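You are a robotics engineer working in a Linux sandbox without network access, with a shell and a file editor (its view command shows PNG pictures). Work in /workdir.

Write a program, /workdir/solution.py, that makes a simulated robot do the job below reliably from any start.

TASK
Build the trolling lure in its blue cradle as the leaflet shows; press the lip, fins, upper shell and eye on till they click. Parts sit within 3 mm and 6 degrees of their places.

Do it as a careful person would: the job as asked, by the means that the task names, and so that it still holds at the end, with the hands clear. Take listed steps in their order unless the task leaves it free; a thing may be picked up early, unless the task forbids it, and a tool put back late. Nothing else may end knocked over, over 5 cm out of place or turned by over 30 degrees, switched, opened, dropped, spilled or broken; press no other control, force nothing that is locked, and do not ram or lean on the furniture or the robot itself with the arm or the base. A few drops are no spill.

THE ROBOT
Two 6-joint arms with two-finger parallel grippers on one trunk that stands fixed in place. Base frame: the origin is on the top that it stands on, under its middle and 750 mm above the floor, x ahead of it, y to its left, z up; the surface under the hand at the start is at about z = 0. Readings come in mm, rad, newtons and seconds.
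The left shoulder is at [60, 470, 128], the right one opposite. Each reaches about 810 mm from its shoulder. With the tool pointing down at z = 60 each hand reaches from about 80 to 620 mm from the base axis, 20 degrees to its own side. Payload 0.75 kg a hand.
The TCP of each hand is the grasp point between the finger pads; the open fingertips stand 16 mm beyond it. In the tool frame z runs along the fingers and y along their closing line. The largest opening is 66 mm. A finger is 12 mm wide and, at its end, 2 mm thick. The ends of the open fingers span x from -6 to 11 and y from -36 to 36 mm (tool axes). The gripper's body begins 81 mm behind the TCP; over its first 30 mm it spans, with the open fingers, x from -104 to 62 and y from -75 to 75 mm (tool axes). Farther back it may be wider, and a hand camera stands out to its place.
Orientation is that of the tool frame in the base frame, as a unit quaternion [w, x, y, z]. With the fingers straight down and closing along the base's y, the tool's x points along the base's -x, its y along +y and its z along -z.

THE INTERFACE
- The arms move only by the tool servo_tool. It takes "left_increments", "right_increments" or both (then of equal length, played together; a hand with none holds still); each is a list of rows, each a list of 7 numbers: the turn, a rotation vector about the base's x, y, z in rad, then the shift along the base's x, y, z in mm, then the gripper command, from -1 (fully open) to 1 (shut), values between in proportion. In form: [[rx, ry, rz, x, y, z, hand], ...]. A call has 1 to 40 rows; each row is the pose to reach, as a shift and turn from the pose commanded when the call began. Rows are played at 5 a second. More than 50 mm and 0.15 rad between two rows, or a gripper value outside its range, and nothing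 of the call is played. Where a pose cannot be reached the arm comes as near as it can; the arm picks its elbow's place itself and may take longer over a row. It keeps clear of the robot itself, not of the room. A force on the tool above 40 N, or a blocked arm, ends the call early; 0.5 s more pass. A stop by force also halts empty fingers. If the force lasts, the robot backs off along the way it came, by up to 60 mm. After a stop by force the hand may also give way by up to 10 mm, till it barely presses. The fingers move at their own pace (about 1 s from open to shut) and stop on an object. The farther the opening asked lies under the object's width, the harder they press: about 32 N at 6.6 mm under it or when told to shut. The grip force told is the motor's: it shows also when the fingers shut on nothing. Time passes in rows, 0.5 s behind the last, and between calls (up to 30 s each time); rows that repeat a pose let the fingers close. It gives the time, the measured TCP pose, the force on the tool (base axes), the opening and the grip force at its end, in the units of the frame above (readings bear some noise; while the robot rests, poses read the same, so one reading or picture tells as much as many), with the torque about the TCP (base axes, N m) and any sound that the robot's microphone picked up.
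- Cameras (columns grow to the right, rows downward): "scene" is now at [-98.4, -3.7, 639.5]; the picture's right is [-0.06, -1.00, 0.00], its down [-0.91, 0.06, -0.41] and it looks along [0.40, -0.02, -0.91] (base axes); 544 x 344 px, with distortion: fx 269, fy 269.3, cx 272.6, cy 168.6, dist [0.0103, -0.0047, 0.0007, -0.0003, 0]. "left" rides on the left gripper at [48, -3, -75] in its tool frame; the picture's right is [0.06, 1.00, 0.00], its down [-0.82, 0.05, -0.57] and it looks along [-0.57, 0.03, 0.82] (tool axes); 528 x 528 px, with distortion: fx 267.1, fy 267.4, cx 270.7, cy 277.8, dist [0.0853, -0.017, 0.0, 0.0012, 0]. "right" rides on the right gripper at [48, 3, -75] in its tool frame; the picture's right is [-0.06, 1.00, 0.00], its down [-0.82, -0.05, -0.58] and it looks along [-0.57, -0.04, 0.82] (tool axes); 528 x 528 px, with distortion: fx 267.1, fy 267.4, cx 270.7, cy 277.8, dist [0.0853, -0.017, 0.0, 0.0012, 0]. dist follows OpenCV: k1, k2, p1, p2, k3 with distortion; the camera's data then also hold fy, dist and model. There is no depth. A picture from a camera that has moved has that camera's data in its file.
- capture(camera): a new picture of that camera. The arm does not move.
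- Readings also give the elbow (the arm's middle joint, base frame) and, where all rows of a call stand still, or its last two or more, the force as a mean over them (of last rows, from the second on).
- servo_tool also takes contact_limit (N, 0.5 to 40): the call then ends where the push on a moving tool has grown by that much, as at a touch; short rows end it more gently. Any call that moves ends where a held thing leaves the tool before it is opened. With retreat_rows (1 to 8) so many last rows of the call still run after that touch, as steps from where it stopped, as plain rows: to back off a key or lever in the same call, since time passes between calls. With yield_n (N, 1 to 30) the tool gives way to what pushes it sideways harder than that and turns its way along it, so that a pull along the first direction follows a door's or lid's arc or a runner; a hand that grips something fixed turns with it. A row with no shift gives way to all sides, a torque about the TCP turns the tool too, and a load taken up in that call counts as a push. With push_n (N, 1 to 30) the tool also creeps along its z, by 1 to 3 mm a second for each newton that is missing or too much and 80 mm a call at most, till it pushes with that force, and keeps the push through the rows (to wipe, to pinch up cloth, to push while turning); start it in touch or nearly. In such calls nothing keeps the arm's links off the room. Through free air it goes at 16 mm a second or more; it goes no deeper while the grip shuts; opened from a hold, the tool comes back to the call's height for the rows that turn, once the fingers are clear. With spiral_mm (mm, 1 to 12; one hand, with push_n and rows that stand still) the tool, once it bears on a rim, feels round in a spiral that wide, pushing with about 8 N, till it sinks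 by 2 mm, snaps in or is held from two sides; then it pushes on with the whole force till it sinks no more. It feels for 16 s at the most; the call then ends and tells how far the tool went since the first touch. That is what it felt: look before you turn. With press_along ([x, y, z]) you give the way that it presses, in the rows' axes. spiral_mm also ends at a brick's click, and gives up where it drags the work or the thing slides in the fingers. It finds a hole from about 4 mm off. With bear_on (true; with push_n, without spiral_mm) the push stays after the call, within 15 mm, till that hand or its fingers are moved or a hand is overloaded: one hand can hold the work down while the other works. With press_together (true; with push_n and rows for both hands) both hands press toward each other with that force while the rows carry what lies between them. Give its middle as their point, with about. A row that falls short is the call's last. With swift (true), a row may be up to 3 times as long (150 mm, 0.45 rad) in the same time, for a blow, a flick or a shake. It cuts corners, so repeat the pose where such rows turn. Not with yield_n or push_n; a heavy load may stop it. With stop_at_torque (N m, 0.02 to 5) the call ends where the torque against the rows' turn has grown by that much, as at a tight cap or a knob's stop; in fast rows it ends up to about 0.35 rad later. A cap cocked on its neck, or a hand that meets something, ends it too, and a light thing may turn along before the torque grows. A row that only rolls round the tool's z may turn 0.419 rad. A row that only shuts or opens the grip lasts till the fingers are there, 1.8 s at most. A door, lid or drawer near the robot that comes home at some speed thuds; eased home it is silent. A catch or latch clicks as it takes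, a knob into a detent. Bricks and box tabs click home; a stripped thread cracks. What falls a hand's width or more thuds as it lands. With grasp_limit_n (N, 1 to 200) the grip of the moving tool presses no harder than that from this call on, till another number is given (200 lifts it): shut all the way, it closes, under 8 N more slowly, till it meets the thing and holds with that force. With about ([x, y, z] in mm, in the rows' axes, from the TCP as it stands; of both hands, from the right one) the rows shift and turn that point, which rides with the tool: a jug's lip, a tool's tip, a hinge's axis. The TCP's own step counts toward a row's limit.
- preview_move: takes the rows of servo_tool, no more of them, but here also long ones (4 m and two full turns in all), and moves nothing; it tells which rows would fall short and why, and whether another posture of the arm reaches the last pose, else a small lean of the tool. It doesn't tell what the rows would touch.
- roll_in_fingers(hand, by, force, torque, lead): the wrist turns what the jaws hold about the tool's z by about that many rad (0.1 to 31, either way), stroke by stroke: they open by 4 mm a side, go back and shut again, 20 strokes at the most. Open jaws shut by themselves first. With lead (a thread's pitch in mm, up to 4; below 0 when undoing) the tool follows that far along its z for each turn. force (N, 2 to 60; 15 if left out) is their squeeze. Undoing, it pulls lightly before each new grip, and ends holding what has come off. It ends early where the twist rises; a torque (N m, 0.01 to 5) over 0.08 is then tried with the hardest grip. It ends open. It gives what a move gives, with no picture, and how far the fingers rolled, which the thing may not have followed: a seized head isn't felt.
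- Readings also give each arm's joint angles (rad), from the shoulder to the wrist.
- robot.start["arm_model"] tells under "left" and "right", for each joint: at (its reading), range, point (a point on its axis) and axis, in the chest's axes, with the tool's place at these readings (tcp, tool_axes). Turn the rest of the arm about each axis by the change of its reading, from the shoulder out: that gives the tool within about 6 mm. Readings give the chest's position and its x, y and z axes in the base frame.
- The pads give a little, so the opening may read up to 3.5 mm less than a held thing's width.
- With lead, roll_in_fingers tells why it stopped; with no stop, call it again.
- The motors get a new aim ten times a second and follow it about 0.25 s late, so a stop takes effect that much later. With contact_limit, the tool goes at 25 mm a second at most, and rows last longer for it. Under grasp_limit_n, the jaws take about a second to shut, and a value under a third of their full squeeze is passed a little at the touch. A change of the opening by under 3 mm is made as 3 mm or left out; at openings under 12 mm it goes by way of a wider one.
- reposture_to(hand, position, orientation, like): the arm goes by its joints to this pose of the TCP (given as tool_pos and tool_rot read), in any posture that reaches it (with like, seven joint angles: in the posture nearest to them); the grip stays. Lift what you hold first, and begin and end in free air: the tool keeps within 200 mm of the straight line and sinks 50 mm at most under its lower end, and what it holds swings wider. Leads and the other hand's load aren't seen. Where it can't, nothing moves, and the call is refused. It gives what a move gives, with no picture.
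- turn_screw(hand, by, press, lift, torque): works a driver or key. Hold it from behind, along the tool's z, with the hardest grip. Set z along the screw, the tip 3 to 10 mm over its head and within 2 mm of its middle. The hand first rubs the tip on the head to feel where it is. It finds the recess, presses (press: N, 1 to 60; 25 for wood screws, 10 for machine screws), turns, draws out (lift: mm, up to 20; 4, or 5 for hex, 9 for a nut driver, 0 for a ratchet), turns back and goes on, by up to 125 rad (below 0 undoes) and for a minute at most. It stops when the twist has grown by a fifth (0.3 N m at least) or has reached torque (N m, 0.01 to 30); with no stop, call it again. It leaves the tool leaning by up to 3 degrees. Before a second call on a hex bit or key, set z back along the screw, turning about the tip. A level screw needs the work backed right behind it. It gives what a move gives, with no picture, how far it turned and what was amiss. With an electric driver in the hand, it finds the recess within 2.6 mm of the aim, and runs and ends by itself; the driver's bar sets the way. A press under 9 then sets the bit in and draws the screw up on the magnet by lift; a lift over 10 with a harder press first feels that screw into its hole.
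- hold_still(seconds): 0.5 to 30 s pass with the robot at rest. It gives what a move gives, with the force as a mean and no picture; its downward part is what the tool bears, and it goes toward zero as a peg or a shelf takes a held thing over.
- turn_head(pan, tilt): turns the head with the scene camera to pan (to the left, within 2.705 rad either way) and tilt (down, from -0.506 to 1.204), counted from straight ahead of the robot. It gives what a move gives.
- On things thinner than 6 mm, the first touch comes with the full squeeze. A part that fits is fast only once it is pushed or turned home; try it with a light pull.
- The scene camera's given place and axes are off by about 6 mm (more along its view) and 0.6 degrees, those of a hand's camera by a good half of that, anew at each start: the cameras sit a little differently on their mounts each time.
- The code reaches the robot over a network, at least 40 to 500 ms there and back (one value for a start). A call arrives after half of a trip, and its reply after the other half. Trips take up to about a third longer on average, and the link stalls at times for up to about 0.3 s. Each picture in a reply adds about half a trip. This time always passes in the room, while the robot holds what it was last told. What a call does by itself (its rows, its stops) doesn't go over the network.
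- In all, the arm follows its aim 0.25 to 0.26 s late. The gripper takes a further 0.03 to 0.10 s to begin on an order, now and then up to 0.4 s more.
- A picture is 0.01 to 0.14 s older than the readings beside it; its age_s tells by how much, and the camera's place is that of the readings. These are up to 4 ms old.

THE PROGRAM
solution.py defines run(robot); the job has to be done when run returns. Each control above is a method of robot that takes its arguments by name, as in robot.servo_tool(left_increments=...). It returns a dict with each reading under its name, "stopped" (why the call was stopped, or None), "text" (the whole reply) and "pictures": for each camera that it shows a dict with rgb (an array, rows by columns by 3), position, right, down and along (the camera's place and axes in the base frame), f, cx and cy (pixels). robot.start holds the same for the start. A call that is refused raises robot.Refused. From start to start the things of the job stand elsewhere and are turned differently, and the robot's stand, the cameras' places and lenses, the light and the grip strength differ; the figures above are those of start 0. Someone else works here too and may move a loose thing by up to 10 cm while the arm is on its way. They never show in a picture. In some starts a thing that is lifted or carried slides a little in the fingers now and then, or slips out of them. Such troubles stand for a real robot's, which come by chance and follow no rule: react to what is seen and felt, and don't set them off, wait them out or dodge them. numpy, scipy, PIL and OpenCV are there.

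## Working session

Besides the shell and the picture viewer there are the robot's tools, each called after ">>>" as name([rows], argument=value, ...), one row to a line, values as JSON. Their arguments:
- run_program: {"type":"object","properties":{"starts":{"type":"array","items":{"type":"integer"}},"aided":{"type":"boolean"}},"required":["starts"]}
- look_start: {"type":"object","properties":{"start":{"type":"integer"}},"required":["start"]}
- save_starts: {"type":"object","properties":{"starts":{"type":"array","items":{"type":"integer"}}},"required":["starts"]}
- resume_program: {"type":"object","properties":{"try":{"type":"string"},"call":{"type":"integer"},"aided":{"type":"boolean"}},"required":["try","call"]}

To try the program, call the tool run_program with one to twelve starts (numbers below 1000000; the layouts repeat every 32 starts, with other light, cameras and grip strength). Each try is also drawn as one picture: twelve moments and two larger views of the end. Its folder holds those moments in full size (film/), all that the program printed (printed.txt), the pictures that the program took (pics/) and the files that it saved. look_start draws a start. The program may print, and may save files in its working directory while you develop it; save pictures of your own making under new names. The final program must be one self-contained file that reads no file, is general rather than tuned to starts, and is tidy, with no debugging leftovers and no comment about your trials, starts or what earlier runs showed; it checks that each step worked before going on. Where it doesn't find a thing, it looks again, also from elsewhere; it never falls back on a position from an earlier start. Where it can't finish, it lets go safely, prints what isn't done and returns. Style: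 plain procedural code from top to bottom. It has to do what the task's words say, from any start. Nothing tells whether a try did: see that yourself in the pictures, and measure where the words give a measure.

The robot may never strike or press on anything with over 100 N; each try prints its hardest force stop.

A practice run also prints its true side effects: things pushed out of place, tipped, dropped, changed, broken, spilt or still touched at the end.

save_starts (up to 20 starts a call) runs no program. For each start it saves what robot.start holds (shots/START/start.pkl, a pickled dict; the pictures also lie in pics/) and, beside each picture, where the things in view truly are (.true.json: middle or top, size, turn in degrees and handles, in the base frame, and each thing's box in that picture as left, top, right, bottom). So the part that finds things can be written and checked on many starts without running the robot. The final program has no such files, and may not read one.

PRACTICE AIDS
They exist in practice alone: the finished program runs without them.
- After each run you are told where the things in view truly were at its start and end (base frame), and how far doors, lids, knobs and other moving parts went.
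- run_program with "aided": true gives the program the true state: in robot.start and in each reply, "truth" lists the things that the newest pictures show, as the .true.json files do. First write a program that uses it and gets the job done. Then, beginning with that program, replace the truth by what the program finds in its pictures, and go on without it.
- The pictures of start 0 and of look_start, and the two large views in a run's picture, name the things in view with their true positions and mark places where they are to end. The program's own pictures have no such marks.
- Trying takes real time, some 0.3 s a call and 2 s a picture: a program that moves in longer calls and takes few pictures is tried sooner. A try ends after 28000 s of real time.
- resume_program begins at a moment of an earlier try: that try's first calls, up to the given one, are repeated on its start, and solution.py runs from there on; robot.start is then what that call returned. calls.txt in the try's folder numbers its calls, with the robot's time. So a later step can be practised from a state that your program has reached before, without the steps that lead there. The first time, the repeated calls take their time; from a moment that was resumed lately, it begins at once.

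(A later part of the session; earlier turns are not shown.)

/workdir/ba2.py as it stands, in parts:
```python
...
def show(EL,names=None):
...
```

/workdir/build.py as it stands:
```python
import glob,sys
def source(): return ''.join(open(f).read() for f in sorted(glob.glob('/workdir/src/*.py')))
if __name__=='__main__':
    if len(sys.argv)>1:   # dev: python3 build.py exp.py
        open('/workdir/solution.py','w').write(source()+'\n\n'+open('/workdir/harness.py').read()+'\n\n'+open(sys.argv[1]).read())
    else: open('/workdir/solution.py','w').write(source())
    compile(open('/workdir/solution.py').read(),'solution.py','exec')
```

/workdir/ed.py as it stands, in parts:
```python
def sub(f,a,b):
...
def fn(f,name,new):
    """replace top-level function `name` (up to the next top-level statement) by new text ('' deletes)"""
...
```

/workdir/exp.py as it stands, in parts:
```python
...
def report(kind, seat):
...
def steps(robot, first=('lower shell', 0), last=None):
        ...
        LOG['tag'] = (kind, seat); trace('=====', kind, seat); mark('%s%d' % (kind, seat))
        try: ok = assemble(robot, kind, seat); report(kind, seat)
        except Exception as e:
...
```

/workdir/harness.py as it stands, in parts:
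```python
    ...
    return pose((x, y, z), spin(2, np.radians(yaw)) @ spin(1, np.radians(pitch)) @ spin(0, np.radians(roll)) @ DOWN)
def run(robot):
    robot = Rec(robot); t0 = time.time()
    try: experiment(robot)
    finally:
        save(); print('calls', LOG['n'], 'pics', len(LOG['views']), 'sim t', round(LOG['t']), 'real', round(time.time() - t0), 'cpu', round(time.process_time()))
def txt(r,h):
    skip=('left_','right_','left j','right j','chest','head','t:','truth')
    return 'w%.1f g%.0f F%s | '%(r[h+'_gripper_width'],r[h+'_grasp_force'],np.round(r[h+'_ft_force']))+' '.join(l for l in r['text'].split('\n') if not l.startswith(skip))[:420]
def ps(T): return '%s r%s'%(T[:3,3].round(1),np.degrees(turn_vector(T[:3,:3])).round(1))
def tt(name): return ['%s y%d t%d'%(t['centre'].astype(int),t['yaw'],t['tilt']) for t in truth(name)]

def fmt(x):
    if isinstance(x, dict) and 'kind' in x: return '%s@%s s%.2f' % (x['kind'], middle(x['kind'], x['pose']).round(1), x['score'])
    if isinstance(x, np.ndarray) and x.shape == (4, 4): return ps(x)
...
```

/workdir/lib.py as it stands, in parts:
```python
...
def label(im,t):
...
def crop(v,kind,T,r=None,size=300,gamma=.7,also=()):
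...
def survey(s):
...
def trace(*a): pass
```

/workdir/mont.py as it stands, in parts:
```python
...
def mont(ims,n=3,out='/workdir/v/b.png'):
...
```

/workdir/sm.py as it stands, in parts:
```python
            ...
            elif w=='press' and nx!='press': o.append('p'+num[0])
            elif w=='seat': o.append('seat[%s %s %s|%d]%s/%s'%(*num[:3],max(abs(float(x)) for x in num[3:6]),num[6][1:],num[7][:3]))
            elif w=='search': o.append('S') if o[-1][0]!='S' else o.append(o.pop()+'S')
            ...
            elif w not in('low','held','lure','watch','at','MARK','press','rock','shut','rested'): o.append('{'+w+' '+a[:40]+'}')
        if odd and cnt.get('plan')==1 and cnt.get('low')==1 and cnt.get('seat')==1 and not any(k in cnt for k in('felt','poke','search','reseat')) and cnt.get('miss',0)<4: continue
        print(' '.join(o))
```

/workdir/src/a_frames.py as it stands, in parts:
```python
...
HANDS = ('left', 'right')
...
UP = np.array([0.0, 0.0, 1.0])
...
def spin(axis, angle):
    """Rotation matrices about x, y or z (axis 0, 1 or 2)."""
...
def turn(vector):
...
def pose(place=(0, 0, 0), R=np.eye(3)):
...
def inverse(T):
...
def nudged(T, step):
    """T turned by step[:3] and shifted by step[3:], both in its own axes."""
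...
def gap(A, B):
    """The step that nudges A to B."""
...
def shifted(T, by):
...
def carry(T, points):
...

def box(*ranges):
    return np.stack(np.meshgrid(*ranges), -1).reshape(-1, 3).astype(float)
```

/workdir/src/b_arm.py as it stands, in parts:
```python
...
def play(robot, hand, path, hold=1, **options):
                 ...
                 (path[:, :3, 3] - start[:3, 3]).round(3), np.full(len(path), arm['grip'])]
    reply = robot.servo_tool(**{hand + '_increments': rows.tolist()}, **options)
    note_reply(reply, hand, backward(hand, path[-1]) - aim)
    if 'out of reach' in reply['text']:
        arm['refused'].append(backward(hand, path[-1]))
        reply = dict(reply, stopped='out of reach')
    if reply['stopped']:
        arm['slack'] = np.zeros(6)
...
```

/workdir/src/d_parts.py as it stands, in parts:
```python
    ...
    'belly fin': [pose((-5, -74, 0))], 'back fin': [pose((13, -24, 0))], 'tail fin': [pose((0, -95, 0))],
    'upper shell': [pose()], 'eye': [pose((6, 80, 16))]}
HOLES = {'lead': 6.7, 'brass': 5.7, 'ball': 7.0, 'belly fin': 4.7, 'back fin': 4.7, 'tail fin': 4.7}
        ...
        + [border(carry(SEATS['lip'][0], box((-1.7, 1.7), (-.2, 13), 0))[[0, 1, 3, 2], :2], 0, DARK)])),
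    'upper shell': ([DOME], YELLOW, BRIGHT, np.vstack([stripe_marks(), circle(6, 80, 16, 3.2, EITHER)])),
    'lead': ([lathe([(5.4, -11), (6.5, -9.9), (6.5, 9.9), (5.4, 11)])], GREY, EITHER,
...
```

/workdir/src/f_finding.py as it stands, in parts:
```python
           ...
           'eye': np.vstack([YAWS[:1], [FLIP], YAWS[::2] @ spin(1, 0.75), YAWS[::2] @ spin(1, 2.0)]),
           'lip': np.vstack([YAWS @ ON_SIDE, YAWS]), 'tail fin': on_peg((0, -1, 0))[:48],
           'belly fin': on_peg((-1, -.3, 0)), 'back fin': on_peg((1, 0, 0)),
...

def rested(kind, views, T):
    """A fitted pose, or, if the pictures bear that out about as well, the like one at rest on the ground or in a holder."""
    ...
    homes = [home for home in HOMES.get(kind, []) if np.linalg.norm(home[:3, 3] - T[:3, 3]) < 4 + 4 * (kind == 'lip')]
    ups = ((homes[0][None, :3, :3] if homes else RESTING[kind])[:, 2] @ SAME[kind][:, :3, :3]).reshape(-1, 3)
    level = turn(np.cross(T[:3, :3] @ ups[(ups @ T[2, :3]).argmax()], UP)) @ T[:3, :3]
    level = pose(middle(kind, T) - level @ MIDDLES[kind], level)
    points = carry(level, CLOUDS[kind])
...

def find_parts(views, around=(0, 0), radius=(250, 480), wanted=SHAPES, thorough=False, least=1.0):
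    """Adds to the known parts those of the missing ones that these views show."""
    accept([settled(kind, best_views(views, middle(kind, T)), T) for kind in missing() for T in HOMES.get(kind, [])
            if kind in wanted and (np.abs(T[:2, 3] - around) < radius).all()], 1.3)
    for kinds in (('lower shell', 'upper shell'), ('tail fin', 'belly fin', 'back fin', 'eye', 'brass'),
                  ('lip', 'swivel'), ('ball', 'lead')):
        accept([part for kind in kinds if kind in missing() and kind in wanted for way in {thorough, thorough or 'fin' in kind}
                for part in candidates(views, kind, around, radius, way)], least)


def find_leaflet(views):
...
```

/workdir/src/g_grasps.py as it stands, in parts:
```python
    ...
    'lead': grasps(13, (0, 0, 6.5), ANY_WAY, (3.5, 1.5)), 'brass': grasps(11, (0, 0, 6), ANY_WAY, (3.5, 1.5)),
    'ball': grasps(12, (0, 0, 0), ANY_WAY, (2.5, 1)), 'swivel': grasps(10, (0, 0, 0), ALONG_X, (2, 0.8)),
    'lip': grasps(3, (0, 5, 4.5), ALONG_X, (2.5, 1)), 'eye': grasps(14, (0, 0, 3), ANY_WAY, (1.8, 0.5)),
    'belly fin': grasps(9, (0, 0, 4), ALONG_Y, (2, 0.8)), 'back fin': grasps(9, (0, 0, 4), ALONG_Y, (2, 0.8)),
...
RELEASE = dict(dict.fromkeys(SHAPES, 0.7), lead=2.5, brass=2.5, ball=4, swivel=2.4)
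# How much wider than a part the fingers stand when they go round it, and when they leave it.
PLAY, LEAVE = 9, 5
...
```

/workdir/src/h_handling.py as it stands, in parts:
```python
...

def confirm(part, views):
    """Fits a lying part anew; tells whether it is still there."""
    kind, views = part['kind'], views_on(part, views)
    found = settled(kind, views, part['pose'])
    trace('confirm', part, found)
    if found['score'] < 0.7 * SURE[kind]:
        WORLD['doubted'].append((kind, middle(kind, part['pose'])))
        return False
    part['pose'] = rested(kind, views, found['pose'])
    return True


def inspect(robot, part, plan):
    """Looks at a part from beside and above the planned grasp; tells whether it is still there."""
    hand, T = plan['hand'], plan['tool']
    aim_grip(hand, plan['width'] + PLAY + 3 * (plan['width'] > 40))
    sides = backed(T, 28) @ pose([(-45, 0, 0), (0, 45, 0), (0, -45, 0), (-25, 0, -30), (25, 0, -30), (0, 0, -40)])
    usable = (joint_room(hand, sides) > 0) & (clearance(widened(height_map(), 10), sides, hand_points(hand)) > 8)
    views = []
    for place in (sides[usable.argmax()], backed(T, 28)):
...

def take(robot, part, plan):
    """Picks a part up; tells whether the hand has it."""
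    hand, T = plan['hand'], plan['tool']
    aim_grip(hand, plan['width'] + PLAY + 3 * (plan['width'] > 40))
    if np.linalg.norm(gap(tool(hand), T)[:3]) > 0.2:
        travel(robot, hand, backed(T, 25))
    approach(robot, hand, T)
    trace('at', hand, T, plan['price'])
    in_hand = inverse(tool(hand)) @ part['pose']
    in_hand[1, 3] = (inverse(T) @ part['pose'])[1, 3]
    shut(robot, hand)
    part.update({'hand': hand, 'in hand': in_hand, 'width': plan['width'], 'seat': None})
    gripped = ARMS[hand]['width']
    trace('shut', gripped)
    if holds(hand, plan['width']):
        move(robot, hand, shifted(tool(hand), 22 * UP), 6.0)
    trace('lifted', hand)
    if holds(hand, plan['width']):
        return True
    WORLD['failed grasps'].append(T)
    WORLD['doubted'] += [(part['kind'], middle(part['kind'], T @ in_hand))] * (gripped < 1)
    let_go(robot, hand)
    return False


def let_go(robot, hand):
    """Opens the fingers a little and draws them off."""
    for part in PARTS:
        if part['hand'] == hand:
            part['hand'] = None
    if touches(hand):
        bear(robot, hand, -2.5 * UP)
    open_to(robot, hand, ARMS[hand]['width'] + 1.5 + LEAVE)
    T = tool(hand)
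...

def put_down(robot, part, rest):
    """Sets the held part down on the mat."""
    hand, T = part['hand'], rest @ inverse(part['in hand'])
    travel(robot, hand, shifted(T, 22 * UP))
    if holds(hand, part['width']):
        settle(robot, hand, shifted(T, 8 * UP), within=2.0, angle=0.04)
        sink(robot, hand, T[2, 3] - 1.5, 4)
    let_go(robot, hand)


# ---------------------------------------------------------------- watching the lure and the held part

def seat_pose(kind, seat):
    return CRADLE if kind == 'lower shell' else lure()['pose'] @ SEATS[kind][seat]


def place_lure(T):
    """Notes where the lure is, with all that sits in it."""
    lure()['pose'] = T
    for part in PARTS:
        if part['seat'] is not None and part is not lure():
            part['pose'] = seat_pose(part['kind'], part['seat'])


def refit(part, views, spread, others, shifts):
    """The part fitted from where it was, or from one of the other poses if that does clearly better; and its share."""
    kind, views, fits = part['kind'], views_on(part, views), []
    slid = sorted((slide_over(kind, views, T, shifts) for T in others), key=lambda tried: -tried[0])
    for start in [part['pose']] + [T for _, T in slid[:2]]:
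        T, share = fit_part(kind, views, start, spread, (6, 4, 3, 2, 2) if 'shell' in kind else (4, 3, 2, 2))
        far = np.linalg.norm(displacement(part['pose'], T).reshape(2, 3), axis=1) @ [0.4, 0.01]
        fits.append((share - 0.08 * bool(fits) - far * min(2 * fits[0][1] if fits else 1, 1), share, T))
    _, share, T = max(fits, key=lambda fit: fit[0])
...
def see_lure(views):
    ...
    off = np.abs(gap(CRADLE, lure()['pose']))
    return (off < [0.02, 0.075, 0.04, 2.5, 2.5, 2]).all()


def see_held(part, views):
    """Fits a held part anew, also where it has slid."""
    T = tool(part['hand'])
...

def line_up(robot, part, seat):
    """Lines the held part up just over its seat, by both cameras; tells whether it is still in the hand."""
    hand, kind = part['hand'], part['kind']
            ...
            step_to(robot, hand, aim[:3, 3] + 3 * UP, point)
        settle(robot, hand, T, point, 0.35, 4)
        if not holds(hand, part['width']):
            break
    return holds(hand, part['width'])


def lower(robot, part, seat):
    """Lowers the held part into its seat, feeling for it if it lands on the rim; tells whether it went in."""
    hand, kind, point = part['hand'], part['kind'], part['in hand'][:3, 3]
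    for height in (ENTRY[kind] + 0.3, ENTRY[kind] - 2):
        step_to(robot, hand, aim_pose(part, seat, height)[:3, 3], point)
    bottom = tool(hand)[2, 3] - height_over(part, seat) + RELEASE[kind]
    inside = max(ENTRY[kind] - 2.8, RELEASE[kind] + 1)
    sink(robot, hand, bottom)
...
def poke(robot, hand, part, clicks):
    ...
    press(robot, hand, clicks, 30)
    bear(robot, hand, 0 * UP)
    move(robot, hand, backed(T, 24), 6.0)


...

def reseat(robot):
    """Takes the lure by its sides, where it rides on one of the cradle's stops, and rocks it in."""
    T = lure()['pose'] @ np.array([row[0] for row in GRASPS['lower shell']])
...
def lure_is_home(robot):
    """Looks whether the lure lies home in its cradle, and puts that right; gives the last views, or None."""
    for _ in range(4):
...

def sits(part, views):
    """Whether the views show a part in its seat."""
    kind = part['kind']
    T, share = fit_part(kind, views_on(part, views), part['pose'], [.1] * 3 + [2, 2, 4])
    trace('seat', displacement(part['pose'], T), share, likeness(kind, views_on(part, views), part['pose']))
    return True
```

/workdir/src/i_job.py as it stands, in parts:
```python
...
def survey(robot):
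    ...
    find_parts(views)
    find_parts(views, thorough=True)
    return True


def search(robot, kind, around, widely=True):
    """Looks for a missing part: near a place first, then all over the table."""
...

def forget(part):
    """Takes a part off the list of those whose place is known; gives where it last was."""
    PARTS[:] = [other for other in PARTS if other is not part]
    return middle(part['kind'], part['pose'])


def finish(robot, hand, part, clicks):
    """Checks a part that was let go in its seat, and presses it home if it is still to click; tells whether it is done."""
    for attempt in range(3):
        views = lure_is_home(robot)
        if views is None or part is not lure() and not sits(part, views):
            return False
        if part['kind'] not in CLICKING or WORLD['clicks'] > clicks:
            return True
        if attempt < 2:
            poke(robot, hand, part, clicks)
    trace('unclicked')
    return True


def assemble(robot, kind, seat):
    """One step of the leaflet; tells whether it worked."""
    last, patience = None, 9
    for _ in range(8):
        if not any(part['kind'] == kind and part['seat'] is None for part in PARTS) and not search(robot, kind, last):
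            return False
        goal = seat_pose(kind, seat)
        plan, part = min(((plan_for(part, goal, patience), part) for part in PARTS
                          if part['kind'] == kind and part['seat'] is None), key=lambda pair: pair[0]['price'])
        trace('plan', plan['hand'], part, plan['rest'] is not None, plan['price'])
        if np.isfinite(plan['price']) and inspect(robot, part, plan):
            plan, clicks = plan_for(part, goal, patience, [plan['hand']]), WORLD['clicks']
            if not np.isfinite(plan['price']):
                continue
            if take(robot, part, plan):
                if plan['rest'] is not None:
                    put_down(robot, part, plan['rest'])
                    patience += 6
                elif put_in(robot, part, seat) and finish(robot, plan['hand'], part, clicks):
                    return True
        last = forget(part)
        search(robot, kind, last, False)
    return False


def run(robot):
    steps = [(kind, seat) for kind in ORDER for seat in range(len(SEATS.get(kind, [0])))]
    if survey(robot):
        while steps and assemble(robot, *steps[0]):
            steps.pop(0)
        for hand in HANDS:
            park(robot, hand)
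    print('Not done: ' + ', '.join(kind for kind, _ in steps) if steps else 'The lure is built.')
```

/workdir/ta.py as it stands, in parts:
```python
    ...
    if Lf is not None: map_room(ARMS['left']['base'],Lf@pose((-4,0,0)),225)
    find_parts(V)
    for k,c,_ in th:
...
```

View /workdir/v/b.png

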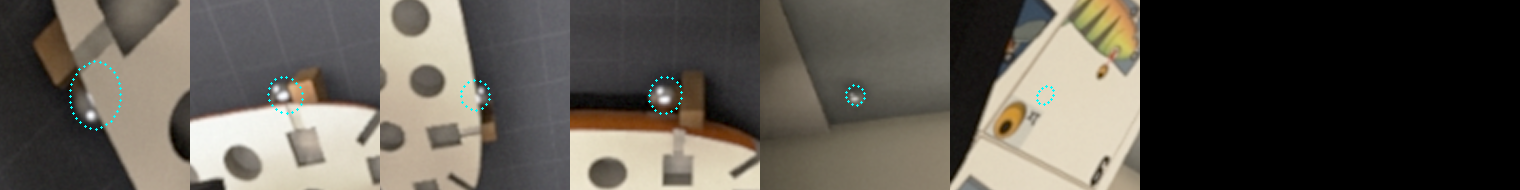

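```bash
cd /workdir; cat > /tmp/e.py <<'E'
exec(open('ed.py').read())
sub('b',"""    reply = robot.servo_tool(**{hand + '_increments': rows.tolist()}, **options)
    note_reply(reply, hand,""","""    try:
        reply = robot.servo_tool(**{hand + '_increments': rows.tolist()}, **options)
    except robot.Refused as refusal:
        trace('REFUSED', refusal)
        return {'stopped': str(refusal)}
    note_reply(reply, hand,""")
sub('d',"'eye': [pose((6, 80, 16))]}","'eye': [pose((5.2, 80.3, 16))]}")
sub('d',"circle(6, 80, 16, 3.2, EITHER)","circle(*SEATS['eye'][0][:3, 3], 3.2, EITHER)")
sub('f',"'lip': np.vstack([YAWS @ ON_SIDE, YAWS]),","'lip': np.vstack([YAWS @ ON_SIDE, YAWS @ spin(0, 0.138)]),")
sub('f',"def rested(",'''def levelled(kind, R, resting):
    """R tipped into the nearest of these ways of lying."""
    ups = (resting[:, 2] @ SAME[kind][:, :3, :3]).reshape(-1, 3)
    return turn(np.cross(R @ ups[(ups @ R[2]).argmax()], UP)) @ R


def rested(''')
sub('f',"""    ups = ((homes[0][None, :3, :3] if homes else RESTING[kind])[:, 2] @ SAME[kind][:, :3, :3]).reshape(-1, 3)
    level = turn(np.cross(T[:3, :3] @ ups[(ups @ T[2, :3]).argmax()], UP)) @ T[:3, :3]
""","""    level = levelled(kind, T[:3, :3], homes[0][None, :3, :3] if homes else RESTING[kind])
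""")
fn('f','find_parts','''
def find_parts(views, around=(0, 0), radius=(250, 480), wanted=SHAPES, thorough=False, least=1.0):
    """Adds to the known parts those of the missing ones that these views show."""
    accept([settled(kind, best_views(views, middle(kind, T)), T) for kind in missing() for T in HOMES.get(kind, [])
            if kind in wanted and (np.abs(T[:2, 3] - around) < radius).all()], 1.3)
    for kinds in (('lower shell', 'upper shell'), ('tail fin', 'belly fin', 'back fin', 'eye', 'brass'),
                  ('lip', 'swivel'), ('ball', 'lead')):
        accept([part for kind in kinds if kind in missing() and kind in wanted for way in {thorough, thorough or 'fin' in kind}
                for part in candidates(views, kind, around, radius, way)], least)
''')
sub('g',"'swivel': grasps(10, (0, 0, 0), ALONG_X, (2, 0.8)),","\n    'swivel': grasps(10, (0, 0, 0), ALONG_X, (0.7,), (0,)) + grasps(10, (0, 0, 0), ALONG_X, (0.7,), price=3),")
sub('g',"ANY_WAY, (2.5, 1)), \n","ANY_WAY, (2.5, 1)),\n")
sub('g',"# How much wider than a part","LOWEST = dict(RELEASE, swivel=-1)      # a swivel that drops rolls over, so it is set right down\n# How much wider than a part")

fn('h','confirm','''
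def confirm(part, views):
    """Fits a lying part anew; tells whether it is still there."""
    kind, views = part['kind'], views_on(part, views)
    found = settled(kind, views, part['pose'])
    trace('confirm', part, found)
    if found['score'] < 0.7 * SURE[kind]:
        WORLD['doubted'].append((kind, middle(kind, part['pose'])))
        return False
    part['pose'] = rested(kind, views, found['pose'])
    return True


SIDE_STEPS = pose([(0, 55, -10), (0, -55, -10), (0, 35, -35), (0, -35, -35), (-25, 0, -30), (25, 0, -30), (0, 0, -40)])


def opening(plan):
    return plan['width'] + PLAY + 3 * (plan['width'] > 40)
''')
fn('h','inspect','''
def inspect(robot, plan):
    """Views from both sides of the planned grasp and from above it."""
    hand, T = plan['hand'], backed(plan['tool'], 28)
    aim_grip(hand, opening(plan))
    sides = T @ SIDE_STEPS
    usable = (effort(hand, sides) < 11) & (clearance(widened(height_map(), 10), sides, hand_points(hand)) > 8)
    return [look(robot, hand) for place in [*sides[usable][:2], T] if travel(robot, hand, place)]
''')
fn('h','take','''
def take(robot, part, plan):
    """Picks a part up; tells whether the hand has it."""
    hand, T, width = plan['hand'], plan['tool'], plan['width']
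    aim_grip(hand, opening(plan))
    if not is_near(tool(hand), backed(T, 28), 20, 0.2):
        travel(robot, hand, backed(T, 25))
    approach(robot, hand, T)
    trace('at', hand, T, plan['price'])
    if is_near(tool(hand), T, 4, 0.15):
        if part['kind'] == 'lip' and width > 40:
            sink(robot, hand, T[2, 3] - 2.5, 4)
        shut(robot, hand)
        if ARMS[hand]['width'] > width + 1.5:
            trace('wide', ARMS[hand]['width'])
            open_to(robot, hand, opening(plan))
            settle(robot, hand, backed(T, 1.5), within=0.4, angle=0.1)
            shut(robot, hand)
        trace('shut', ARMS[hand]['width'])
        if holds(hand, width):
            in_hand = inverse(tool(hand)) @ part['pose']
            in_hand[1, 3] = (inverse(T) @ part['pose'])[1, 3]
            part.update({'hand': hand, 'in hand': in_hand, 'as taken': in_hand, 'width': width, 'seat': None})
            move(robot, hand, shifted(tool(hand), 22 * UP), 6.0)
        elif ARMS[hand]['width'] < 1:
            WORLD['doubted'].append((part['kind'], middle(part['kind'], part['pose'])))
    trace('lifted', hand)
    if part['hand'] and holds(hand, width):
        return True
    WORLD['failed grasps'].append(T)
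    let_go(robot, hand)
    return False
''')
sub('a',"def box(",'''def is_near(A, B, distance, angle):
    return (np.linalg.norm(gap(A, B).reshape(2, 3), axis=1) < [angle, distance]).all()


def box(''')
fn('h','put_down','''
def put_down(robot, part, rest):
    """Sets the held part down on the mat, level if it is nearly so."""
    hand, kind = part['hand'], part['kind']
    R = levelled(kind, rest[:3, :3], RESTING[kind])
    if np.trace(R.T @ rest[:3, :3]) > 2.96:
        rest = set_on(kind, np.array([*middle(kind, rest)[:2], MAT_TOP]), R)
    T = rest @ inverse(part['in hand'])
    travel(robot, hand, shifted(T, 22 * UP))
    if holds(hand, part['width']):
        settle(robot, hand, shifted(T, 8 * UP), within=2.0, angle=0.012 if kind == 'lip' else 0.04)
        sink(robot, hand, T[2, 3] - 1.5, 4)
    trace('down', displacement(rest, part['pose']), ARMS[hand]['force'])
    let_go(robot, hand)


def measure_reach(robot, hand):
    """Learns how far the fingers reach, by setting them on a free spot of the mat."""
    arm, room = ARMS[hand], room_without(None)
    T = pose(free_spots({'kind': 'eye', 'pose': pose()}, [hand], room[0])[0], tool_turns((0,)))
    T = T[(strain(hand, shifted(T, 2 * UP), 2, 0, room) + 0.3 * way_to(hand, T) + np.abs(T[:, 1, 1])).argmin()]
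    aim_grip(hand, 0)
    if travel(robot, hand, shifted(T, 22 * UP)) and settle(robot, hand, shifted(T, 7 * UP), within=2.0):
        sink(robot, hand, MAT_TOP - 5)
        ends = look(robot, hand)['pose'] @ inverse(nudged(arm['mount'], arm['calibration'][15:21]))
        height, along = carry(ends, box((-5, 5), 0, 0))[:, 2].min() - MAT_TOP, np.r_[0, 0, 0, arm['mount'][2, :3]]
        trace('reach', hand, height, tool(hand)[2, 3] - MAT_TOP, arm['force'], np.sqrt(along @ arm['doubt'][15:21, 15:21] @ along))
        if abs(height) < 3 and touches(hand):
            note_mount(hand, arm['calibration'][15:21] - height * along, np.outer(along, along) / 0.2 ** 2)
        bear(robot, hand, 0 * UP)
        move(robot, hand, shifted(T, 25 * UP), 6.0)
''')
sub('h',"    return (off < [0.02, 0.075, 0.04, 2.5, 2.5, 2]).all()","    return (off < np.array([0.02, 0.075, 0.04, 2.5, 2.5, 2]) + (top is not lure()) * np.array([.02, 0, 0, 0, 1, 4])).all()")
fn('h','see_held','''
def see_held(part, views, jolted):
    """Fits a held part anew, also where it has slid. Lead shows too faintly for a wide search, and a ball needs none."""
    kind, T = part['kind'], tool(part['hand'])
    axes = np.kron(np.eye(2), T[:3, :3])
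    spread = axes @ np.diag(np.square([.05, .06, .05, 2, .6, 2])) @ axes.T
    if kind == 'lead' and not jolted:
        fitted, share = fit_part(kind, views_on(part, views), T @ part['as taken'], spread / 40, (3, 2, 2))
    else:
        fitted, share = refit(part, views, spread, T @ pose(R=spin(1, np.arange(-.3, .31, .1))) @ part['in hand'],
                              box(np.arange(-6, 6.1), (0,), np.arange(-6, 6.1)) @ T[:3, :3].T)
    trace('held', inverse(T) @ fitted, part['in hand'], share)
    if share > 0.25 and kind != 'ball':
        part['pose'], part['in hand'] = fitted, inverse(T) @ fitted
''')
sub('h',"def line_up(robot, part, seat):\n    \"\"\"Lines the held part up just over its seat, by both cameras; tells whether it is still in the hand.\"\"\"",
"def line_up(robot, part, seat, jolted):\n    \"\"\"Lines the held part up just over its seat, by both cameras; tells whether it is there and still in the hand.\"\"\"")
sub('h',"        see_held(part, views)\n","        see_held(part, views, jolted)\n")
sub('h',"""        settle(robot, hand, T, point, 0.35, 4)
        if not holds(hand, part['width']):
            break
    return holds(hand, part['width'])
""","""        settle(robot, hand, T, point, 0.35, 4)
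        if ARMS[hand]['force'][2] > 8:
            trace('bumped')
            lift(robot, hand, 6)
            jolted = True
        if not holds(hand, part['width']):
            return False
    return is_near(part['pose'], aim, 4, 0.12)
""")
sub('h',"def let_go(",'''def lift(robot, hand, by):
    bear(robot, hand, 0 * UP)
    move(robot, hand, shifted(tool(hand), by * UP), 5.0)


def let_go(''')
sub('h',"""        bear(robot, hand, 0 * UP)
        move(robot, hand, shifted(T, 25 * UP), 6.0)
""","""        lift(robot, hand, 25)
""")
sub('h',"height_over(part, seat) + RELEASE[kind]\n","height_over(part, seat) + LOWEST[kind]\n")
fn('h','put_in','''
def put_in(robot, part, seat, clicks):
    """Puts the held part into its seat, presses it home and lets go; tells whether it may be there now."""
    hand, kind, went_in = part['hand'], part['kind'], False
    for attempt in range(4):
        if bring(robot, part, seat) and line_up(robot, part, seat, attempt > 0):
            went_in = lower(robot, part, seat) or WORLD['clicks'] > clicks
        if went_in or not holds(hand, part['width']):
            break
        lift(robot, hand, 10)
    if not holds(hand, part['width']):
        trace('LOST', part)
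        went_in = kind != 'lower shell' and is_near(part['pose'], seat_pose(kind, seat), ENTRY[kind] + 8, np.inf)
    elif not went_in:
        room = room_without(part)
        put_down(robot, part, best_rest(hand, part, part['in hand'], part['width'], free_spots(part, [hand], room[0]), room)[1])
    elif kind == 'lower shell':
        rock(robot, hand)
    elif kind in CLICKING:
        if kind == 'lip' and WORLD['clicks'] == clicks:
            inward = seat_pose(kind, seat) @ pose((0, -0.7, height_over(part, seat)))
            step_to(robot, hand, inward[:3, 3], part['in hand'][:3, 3])
        press(robot, hand, clicks, 24)
    if part['hand']:
        let_go(robot, hand)
    if went_in:
        part['seat'], part['pose'] = seat, seat_pose(kind, seat)
    return went_in
''')
fn('h','sits','''
def sits(part, views):
    """Whether the views show a part in its seat. The seats' own rims must not pass for a ball or a swivel's barrel."""
    kind, T = part['kind'], part['pose']
    views = [view for view in views_on(part, views) if in_sight(view, middle(kind, T)[None])[0]]
    if kind == 'ball':
        T, glint = by_shine(views, T)
        share = glint * outshines(views, T[:3, 3]) * is_near(T, part['pose'], 4, 1)
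    else:
        views = [without(view, [{'kind': 'ball', 'pose': T}] * (kind == 'swivel'), 8) for view in views]
        T, share = fit_part(kind, views, T, [.02] * 3 + [.5, .5, .7], (3, 2, 2))
    trace('seat', displacement(part['pose'], T), share, len(views))
    return share > 0.3
''')

sub('i',"""    find_parts(views, thorough=True)
    return True
""","""    find_parts(views, thorough=True)
    for hand in HANDS:
        measure_reach(robot, hand)
    return True
""")
fn('i','search','''
def nearer_hand(place):
    return min(HANDS, key=lambda hand: np.linalg.norm(shoulder(hand) - place))


def look_round(robot, place, distance=160):
    """Views of a place from two sides."""
    return [view for side in (-0.3, 0.3) for view in look_at(robot, nearer_hand(place), place, distance, (0, side, -1))]


def search(robot, kind, last, widely=True, views=()):
    """Looks for a missing part: round the pose that it last had, then all over the table."""
    before, views, rings = missing()[kind], list(views), []
    if last is not None:
        place = np.array([*middle(kind, last)[:2], MAT_TOP])
        views += look_round(robot, place)
        accept([settled(kind, best_views(views, place), last, True)], 1.4)
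        rings = [place[None], place + box((-60, 60), (-60, 60), 0)]
    rings += [box(np.arange(-150, 130, 90), np.arange(0, 400, 95) * side, MAT_TOP) for side in (1, -1) if widely]
    for ring in rings:
        for thorough in (False, True):
            if missing().get(kind, 0) == before:
                for place in ring[:len(ring) * (len(ring) > 1 and not thorough)]:
                    views += look_at(robot, nearer_hand(place), place, 160)
                find_parts(views, ring[:, :2].mean(0), np.ptp(ring[:, :2], axis=0) / 2 + 90, [kind], thorough)
                trace('search', kind, len(views), thorough, missing())
    if widely and missing().get(kind, 0) == before:
        find_parts(views, wanted=[kind], least=0.7)
    return missing().get(kind, 0) < before
''')
fn('i','forget','''
def forget(part):
    """Takes a part off the list of those whose place is known; gives the pose that it last had."""
    PARTS[:] = [other for other in PARTS if other is not part]
    return part['pose']


def in_seat(robot, part, views):
    """Whether a part is in its seat. Where that is not to be seen, it is looked for everywhere else."""
    kind = part['kind']
    if sits(part, views) or sits(part, look_round(robot, middle(kind, part['pose']), 125 + RADII[kind])):
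        return True
    if search(robot, kind, forget(part)):
        found = PARTS[-1]['pose']
        trace('strayed', PARTS[-1], displacement(nearest_same(kind, found, part['pose']), found))
        if not is_near(found, nearest_same(kind, found, part['pose']), 2.5, 0.12):
            return False
        PARTS.pop()
    PARTS.append(part)
    return True
''')
fn('i','finish','''
def finish(robot, hand, part, clicks):
    """Checks a part that was let go in its seat, and presses it home if it is still to click; tells whether it is done."""
    for attempt in range(3):
        views = lure_is_home(robot)
        if part is lure() or WORLD['clicks'] > clicks:
            return views is not None or part is not lure()
        if not in_seat(robot, part, views or []):
            break
        if part['kind'] not in CLICKING:
            return True
        if attempt < 2:
            poke(robot, hand, part, clicks)
    trace('unfinished')
    return False
''')
fn('i','assemble','''
def assemble(robot, kind, seat):
    """One step of the leaflet; tells whether it worked."""
    last, patience, clicks = None, 9, WORLD['clicks']
    for _ in range(12):
        if not any(part['kind'] == kind and part['seat'] is None for part in PARTS) and not search(robot, kind, last):
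            return False
        goal, views = seat_pose(kind, seat), []
        plan, part = min(((plan_for(part, goal, patience), part) for part in PARTS
                          if part['kind'] == kind and part['seat'] is None), key=lambda pair: pair[0]['price'])
        trace('plan', plan['hand'], part, plan['rest'] is not None, plan['price'])
        if np.isfinite(plan['price']):
            views, planned = inspect(robot, plan), part['pose']
        if views and confirm(part, views):
            again, views = plan_for(part, goal, patience, [plan['hand']]), []
            if not np.isfinite(again['price']) and not is_near(planned, part['pose'], 3, 0.1):
                continue
            plan = again if np.isfinite(again['price']) else dict(plan, tool=part['pose'] @ inverse(planned) @ plan['tool'])
            if take(robot, part, plan):
                if plan['rest'] is not None:
                    put_down(robot, part, plan['rest'])
                    patience += 6
                elif put_in(robot, part, seat, clicks):
                    if finish(robot, plan['hand'], part, clicks):
                        return True
                    part['seat'] = None
                    continue
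        last = forget(part)
        search(robot, kind, last, False, views)
    return False


def all_inside(robot):
    """Looks, before the lure is closed, whether all its loose parts are still in their seats."""
    views = [view for y in (65, -20) for view in look_round(robot, CRADLE[:3, 3] + [0, y, 0], 140)]
    return all([in_seat(robot, part, best_views(views, part['pose'][:3, 3], 3)) for part in list(PARTS)
                if part['kind'] in ('lead', 'brass', 'ball', 'swivel')])


def open_steps():
    return [(kind, seat) for kind in ORDER for seat in range(len(SEATS.get(kind, [0])))
            if not any(part['kind'] == kind and part['seat'] == seat for part in PARTS)]
''')
fn('i','run','''
def run(robot):
    if survey(robot):
        for _ in range(30):
            if not open_steps():
                break
            kind, seat = open_steps()[0]
            if (kind != 'upper shell' or all_inside(robot)) and not assemble(robot, kind, seat):
                break
        for hand in HANDS:
            park(robot, hand)
    print('Not done: ' + ', '.join(kind for kind, _ in open_steps()) if open_steps() else 'The lure is built.')
''')
sub('exp.py',"        try: ok = assemble(robot, kind, seat); report(kind, seat)","""        try:
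            if kind == 'upper shell' and not all_inside(robot):
                print('RECHECK', open_steps()[:-2], end='; ')
                for st in open_steps()[:-2]: assemble(robot, *st); report(*st)
            ok = assemble(robot, kind, seat); report(kind, seat)""")
E
python3 /tmp/e.py; python3 sm.py 023_start3[45] 'lip|eye|fin|upper' | cut -c1-250; python3 build.py exp.py; cat t42.py
```

```text
34 530 lip 0: R3.1 w1.8@550 mm h3.0 p24 seat[-0.1 0.2 0.4|2].65/1.0 POKE1.3 p30 seat[0.1 0.7 0.9|3].54/1.0 POKE1.2 p30 seat[-0.3 0.4 2.2|4].61/1.0 {unclicked } T-97,104,43,-91,7
34 621 belly fin 0: R0.8 w7.5@638 mmm h1.0 p18 <snap> p21 seat[-0.1 0.1 -0.5|2].68/0.6 T-91,-80,44,-91,0
34 674 back fin 0: R0.7 w7.5@688 mm h1.0 p18 <snap> p21 seat[-0.3 -0. -0.3|0].61/0.9 T-44,-26,44,-90,0
34 711 tail fin 0: R0.3 w0.0@722 S R0.4 c.20 S R0.4 c.15 SSSSSSSSSSSS R0.5 c.07 SSSSSSSSSSSS
34 996 upper shell 0: R0.3 w52.5@1012 mmm h6.2 p24 {reseat } seat[0. 0.1 0.1|1].66/0.6 POKE-0.3 p24 <snap,snap> p27 seat[-0. 0.1 0.|1].64/0.6 T-72,1,54,-90,0
34 1100 eye 0: R1.5 w12.4@1120 mm h0.9 p12 <snap> p15 seat[-0.5 0.7 -0.1|2].68/0.8 T-66,82,62,-94,0
35 624 lip 0: R3.6 c.00 S R3.5 w1.8@650 mm h-0.7 p24 seat[0.7 -1. -0.1|3].41/1.0 POKE5.9 p30 seat[1.5 0.1 2.5|6].15/0.9 POKE6.1 p30 seat[0.2 0.1 1.5|2].11/1.0 {unclicked } T-94,99,46,-88,15
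35 734 belly fin 0: R1.3 w7.5@750 mm h1.2 p15 <snap> p18 seat[0.2 -0. -0.4|1].66/0.8 T-91,-80,44,-91,0
35 775 back fin 0: R0.8 w0.0@791 S R1.1 w8.1@811 mm h0.8 p21 <snap> p24 seat[0.2 0.3 -0.5|3].62/0.6 T-44,-25,44,-89,0
35 844 tail fin 0: R0.2 w7.5@855 mm h1.5 p18 <snap> p21 seat[-0. 0.5 0.3|1].76/0.9 T-72,-112,44,-89,0
35 884 upper shell 0: R0.4 w52.5@901 mmmmm h11.8 <[-1.5,-1.4,0.0> f11.5 mmmmm h11.6 <[-5.2,-3.3,0.4> f10.4 mmmmm h11.3 <stoppedinrow3(> f3.9 p21 <snap,snap> p24 seat[0.1 0.1 0.4|4].59/0.6 T-72,2,54,-90,0
35 1071 eye 0: R2.5 w12.5@1084 mm h5.3 <stoppedinrow3(> f0.9 p12 <snap> p15 seat[-1.2 0.8 -0.3|3].64/0.8 T-67,82,62,-2,0
# collect check views (after let go) and evaluate presence scores for filled and empty seats
exec(open('lib.py').read())
import collections,re
def pairs(run):
    for f in sorted(glob.glob('runs/%s_start*'%run)):
        L=load(f[5:]); ns=[int(l.split()[0]) for l in open(f+'/trace.txt') if l.split()[1]=='seat']
        for n in ns:
            D=[d for d in L['views'] if d['n']<=n][-2:]; PARTS[:]=D[1]['parts']; yield f[-2:],n,D[1]['tag'],[view_of(d) for d in D]
def measure(part,V):
    kind,T=part['kind'],part['pose']; V=views_on(part,V)
    if kind=='ball':
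        F,g=by_shine(V,T); return g*outshines(V,F[:3,3]),np.linalg.norm(F[:3,3]-T[:3,3]),np.mean([shine(v,T[None,:3,3])[0] for v in V]),outshines(V,T[:3,3])
    F,s=fit_part(kind,V,T,[.02]*3+[.5,.5,.7],(3,2,2)); return s,np.linalg.norm(displacement(T,F)[3:]),likeness(kind,V,F)
if __name__=='__main__':
    R=collections.defaultdict(list); order=[(k,s) for k in ORDER for s in range(len(SEATS.get(k,[0])))]
    for name,n,tag,V in pairs(sys.argv[1]):
        if tag[0]=='lower shell': continue
        p=[p for p in PARTS if (p['kind'],p['seat'])==tag][0]; R[tag[0],1].append((measure(p,V),name,n))
        i=order.index(tag)+1
        if i<len(order):
            k,s=order[i]; R[k,0].append((measure(dict(kind=k,seat=s,pose=seat_pose(k,s),hand=None),V),name,n))
    for (k,pos),r in sorted(R.items()):
        r.sort(key=lambda x:x[0][0]*(1 if pos else -1)); print(k,pos,len(r),np.median([x[0] for x in r],0),*['%s:%d%s'%(x[1],x[2],np.array(x[0])) for x in r[:4]])
```

```bash
cd /workdir; cat > /tmp/e.py <<'E'
exec(open('ed.py').read())
fn('i','finish','''
def finish(robot, hand, part, clicks, content):
    """Checks a part that was let go in its seat, and presses it home if it is still to click; tells whether it is done.

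    If content, a part that sits but will not click is left for the upper shell to press home."""
    for attempt in range(3):
        views = lure_is_home(robot)
        if part is lure():
            return bool(views)
        if WORLD['clicks'] > clicks:
            return True
        if not in_seat(robot, part, views):
            return False
        if part['kind'] not in CLICKING:
            return True
        if attempt < 2:
            poke(robot, hand, part, clicks)
    trace('unclicked')
    return content
''')
sub('i',"""    for _ in range(12):
        if not any(""","""    if kind in ORDER[-2:]:
        clicks = sum(part['kind'] in CLICKING and part['seat'] is not None for part in PARTS)
    for attempt in range(12):
        if not any(""")
sub('i',"if finish(robot, plan['hand'], part, clicks):","if finish(robot, plan['hand'], part, clicks, attempt > 1 + 4 * (kind in ORDER[-2:])):")
sub('h',"gives the last views, or None.","gives the views that show it so, if any.")
sub('h',"        reseat(robot)\n    return None","        reseat(robot)\n    return []")
fn('i','search','''
def sweep(robot, kind, places, views):
    """Looks at these places too; tells whether that shows a missing part of this kind round them."""
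    before = missing()[kind]
    if len(places) > 1:
        views += [view for place in places for view in look_at(robot, nearer_hand(place), place, 160)]
    for thorough in (False, True):
        find_parts(views, places[:, :2].mean(0), np.ptp(places[:, :2], axis=0) / 2 + 90, [kind], thorough)
        trace('search', kind, len(views), thorough, missing())
        if missing().get(kind, 0) < before:
            return True
    return False


def search(robot, kind, last, widely=True, views=()):
    """Looks for a missing part: round the pose that it last had, then all over the table."""
    before, views, rounds = len(PARTS), list(views), []
    if last is not None:
        place = np.array([*middle(kind, last)[:2], MAT_TOP])
        views += look_round(robot, place)
        accept([settled(kind, best_views(views, place), last, True)], 1.4)
        rounds = [place[None], place + box((-60, 60), (-60, 60), 0)]
    rounds += [box(np.arange(-150, 130, 90), np.arange(0, 400, 95) * side, MAT_TOP) for side in (1, -1) if widely]
    if len(PARTS) == before and not any(sweep(robot, kind, places, views) for places in rounds) and widely:
        find_parts(views, wanted=[kind], least=0.7)
    return len(PARTS) > before
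''')
sub('sm.py',"o.append('seat[%s %s %s|%d]%s/%s'%(*num[:3],max(abs(float(x)) for x in num[3:6]),num[6][1:],num[7][:3]))","o.append('s'+num[6][1:]); cnt['lowseat']=cnt.get('lowseat',0)+(float(num[6])<.36)")
sub('sm.py',"and cnt.get('seat')==1 and not any(k in cnt for k in('felt','poke','search','reseat'))","and not cnt.get('lowseat') and not any(k in cnt for k in('felt','poke','search','reseat','LOST','bumped','wide','strayed'))")
E
python3 /tmp/e.py; python3 build.py exp.py; cat > ta.py <<'E'
from t42 import *
R=collections.defaultdict(list); order=[(k,s) for k in ORDER for s in range(len(SEATS.get(k,[0])))]
def trace(*a): global LAST; LAST=a
import t42; t42.trace=trace
for name,n,tag,V in pairs('023'):
    if tag[0] not in('swivel','ball','brass'): continue
    p=[p for p in PARTS if (p['kind'],p['seat'])==tag][0]; sits(p,V); R[tag[0],1].append(LAST[2])
    k,s=order[order.index(tag)+1]; sits(dict(kind=k,seat=s,pose=seat_pose(k,s),hand=None),V); R[k,0].append(LAST[2])
for k,r in sorted(R.items()): r=np.sort(r); print(k,len(r),r[:4],np.median(r).round(2),r[-4:])
E
python3 ta.py
```

```text
('ball', 0) 36 [0. 0. 0. 0.] 0.0 [0.   0.   0.   0.01]
('ball', 1) 36 [0.   0.   0.   0.13] 0.86 [0.87 0.87 0.87 0.87]
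('brass', 0) 12 [0.04 0.04 0.05 0.06] 0.07 [0.11 0.13 0.16 0.18]
('brass', 1) 24 [0.37 0.38 0.41 0.42] 0.48 [0.52 0.53 0.54 0.59]
('lip', 0) 12 [0. 0. 0. 0.] 0.03 [0.08 0.12 0.13 0.18]
('swivel', 0) 36 [0. 0. 0. 0.] 0.09 [0.47 0.59 0.63 0.67]
('swivel', 1) 36 [0.36 0.36 0.38 0.4 ] 0.54 [0.7  0.7  0.7  0.74]
```

```bash
cd /workdir; cat > ta.py <<'E'
from t42 import *
R=[]; order=[(k,s) for k in ORDER for s in range(len(SEATS.get(k,[0])))]
def trace(*a): global LAST; LAST=a
import t42; t42.trace=trace
for name,n,tag,V in pairs('023'):
    k,s=order[min(order.index(tag)+1,len(order)-1)]
    if k!='swivel': continue
    p=dict(kind=k,seat=s,pose=seat_pose(k,s),hand=None); sits(p,V)
    W=[without(v,[{'kind':'ball','pose':p['pose']}],8) for v in views_on(p,V)]
    R.append((LAST[2],name,s,[label(crop(v,k,p['pose'],size=150),'%s/%d %.2f'%(name,s,LAST[2])) for v in W]))
R.sort(key=lambda r:-r[0]); print([round(r[0],2) for r in R[:12]]); mont([i for r in R[:5] for i in r[3]],10)
E
python3 ta.py
```

```text
[np.float64(0.67), np.float64(0.63), np.float64(0.59), np.float64(0.47), np.float64(0.29), np.float64(0.28), np.float64(0.24), np.float64(0.22), np.float64(0.2), np.float64(0.18), np.float64(0.18), np.float64(0.16)]
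```

View /workdir/v/b.png

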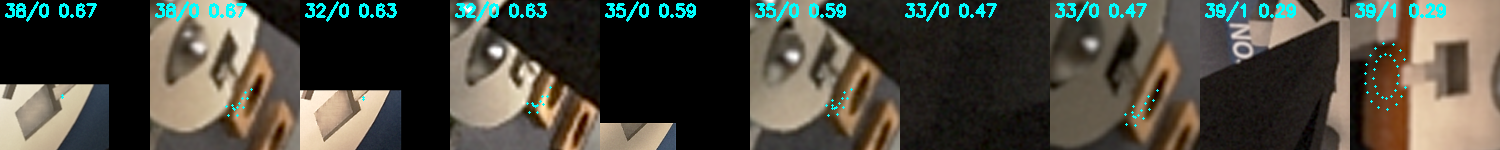

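```bash
cd /workdir; cat > /tmp/e.py <<'E'
exec(open('ed.py').read())
sub('h',"if in_sight(view, middle(kind, T)[None])[0]]","if in_sight(view, carry(T, CLOUDS[kind][::20])).mean() > 0.4]")
E
python3 /tmp/e.py; python3 build.py exp.py
df -h /workdir | tail -1; du -sh runs
```

```text
/dev/vda        252G  6.5G   75G   8% /
4.9G	runs
```

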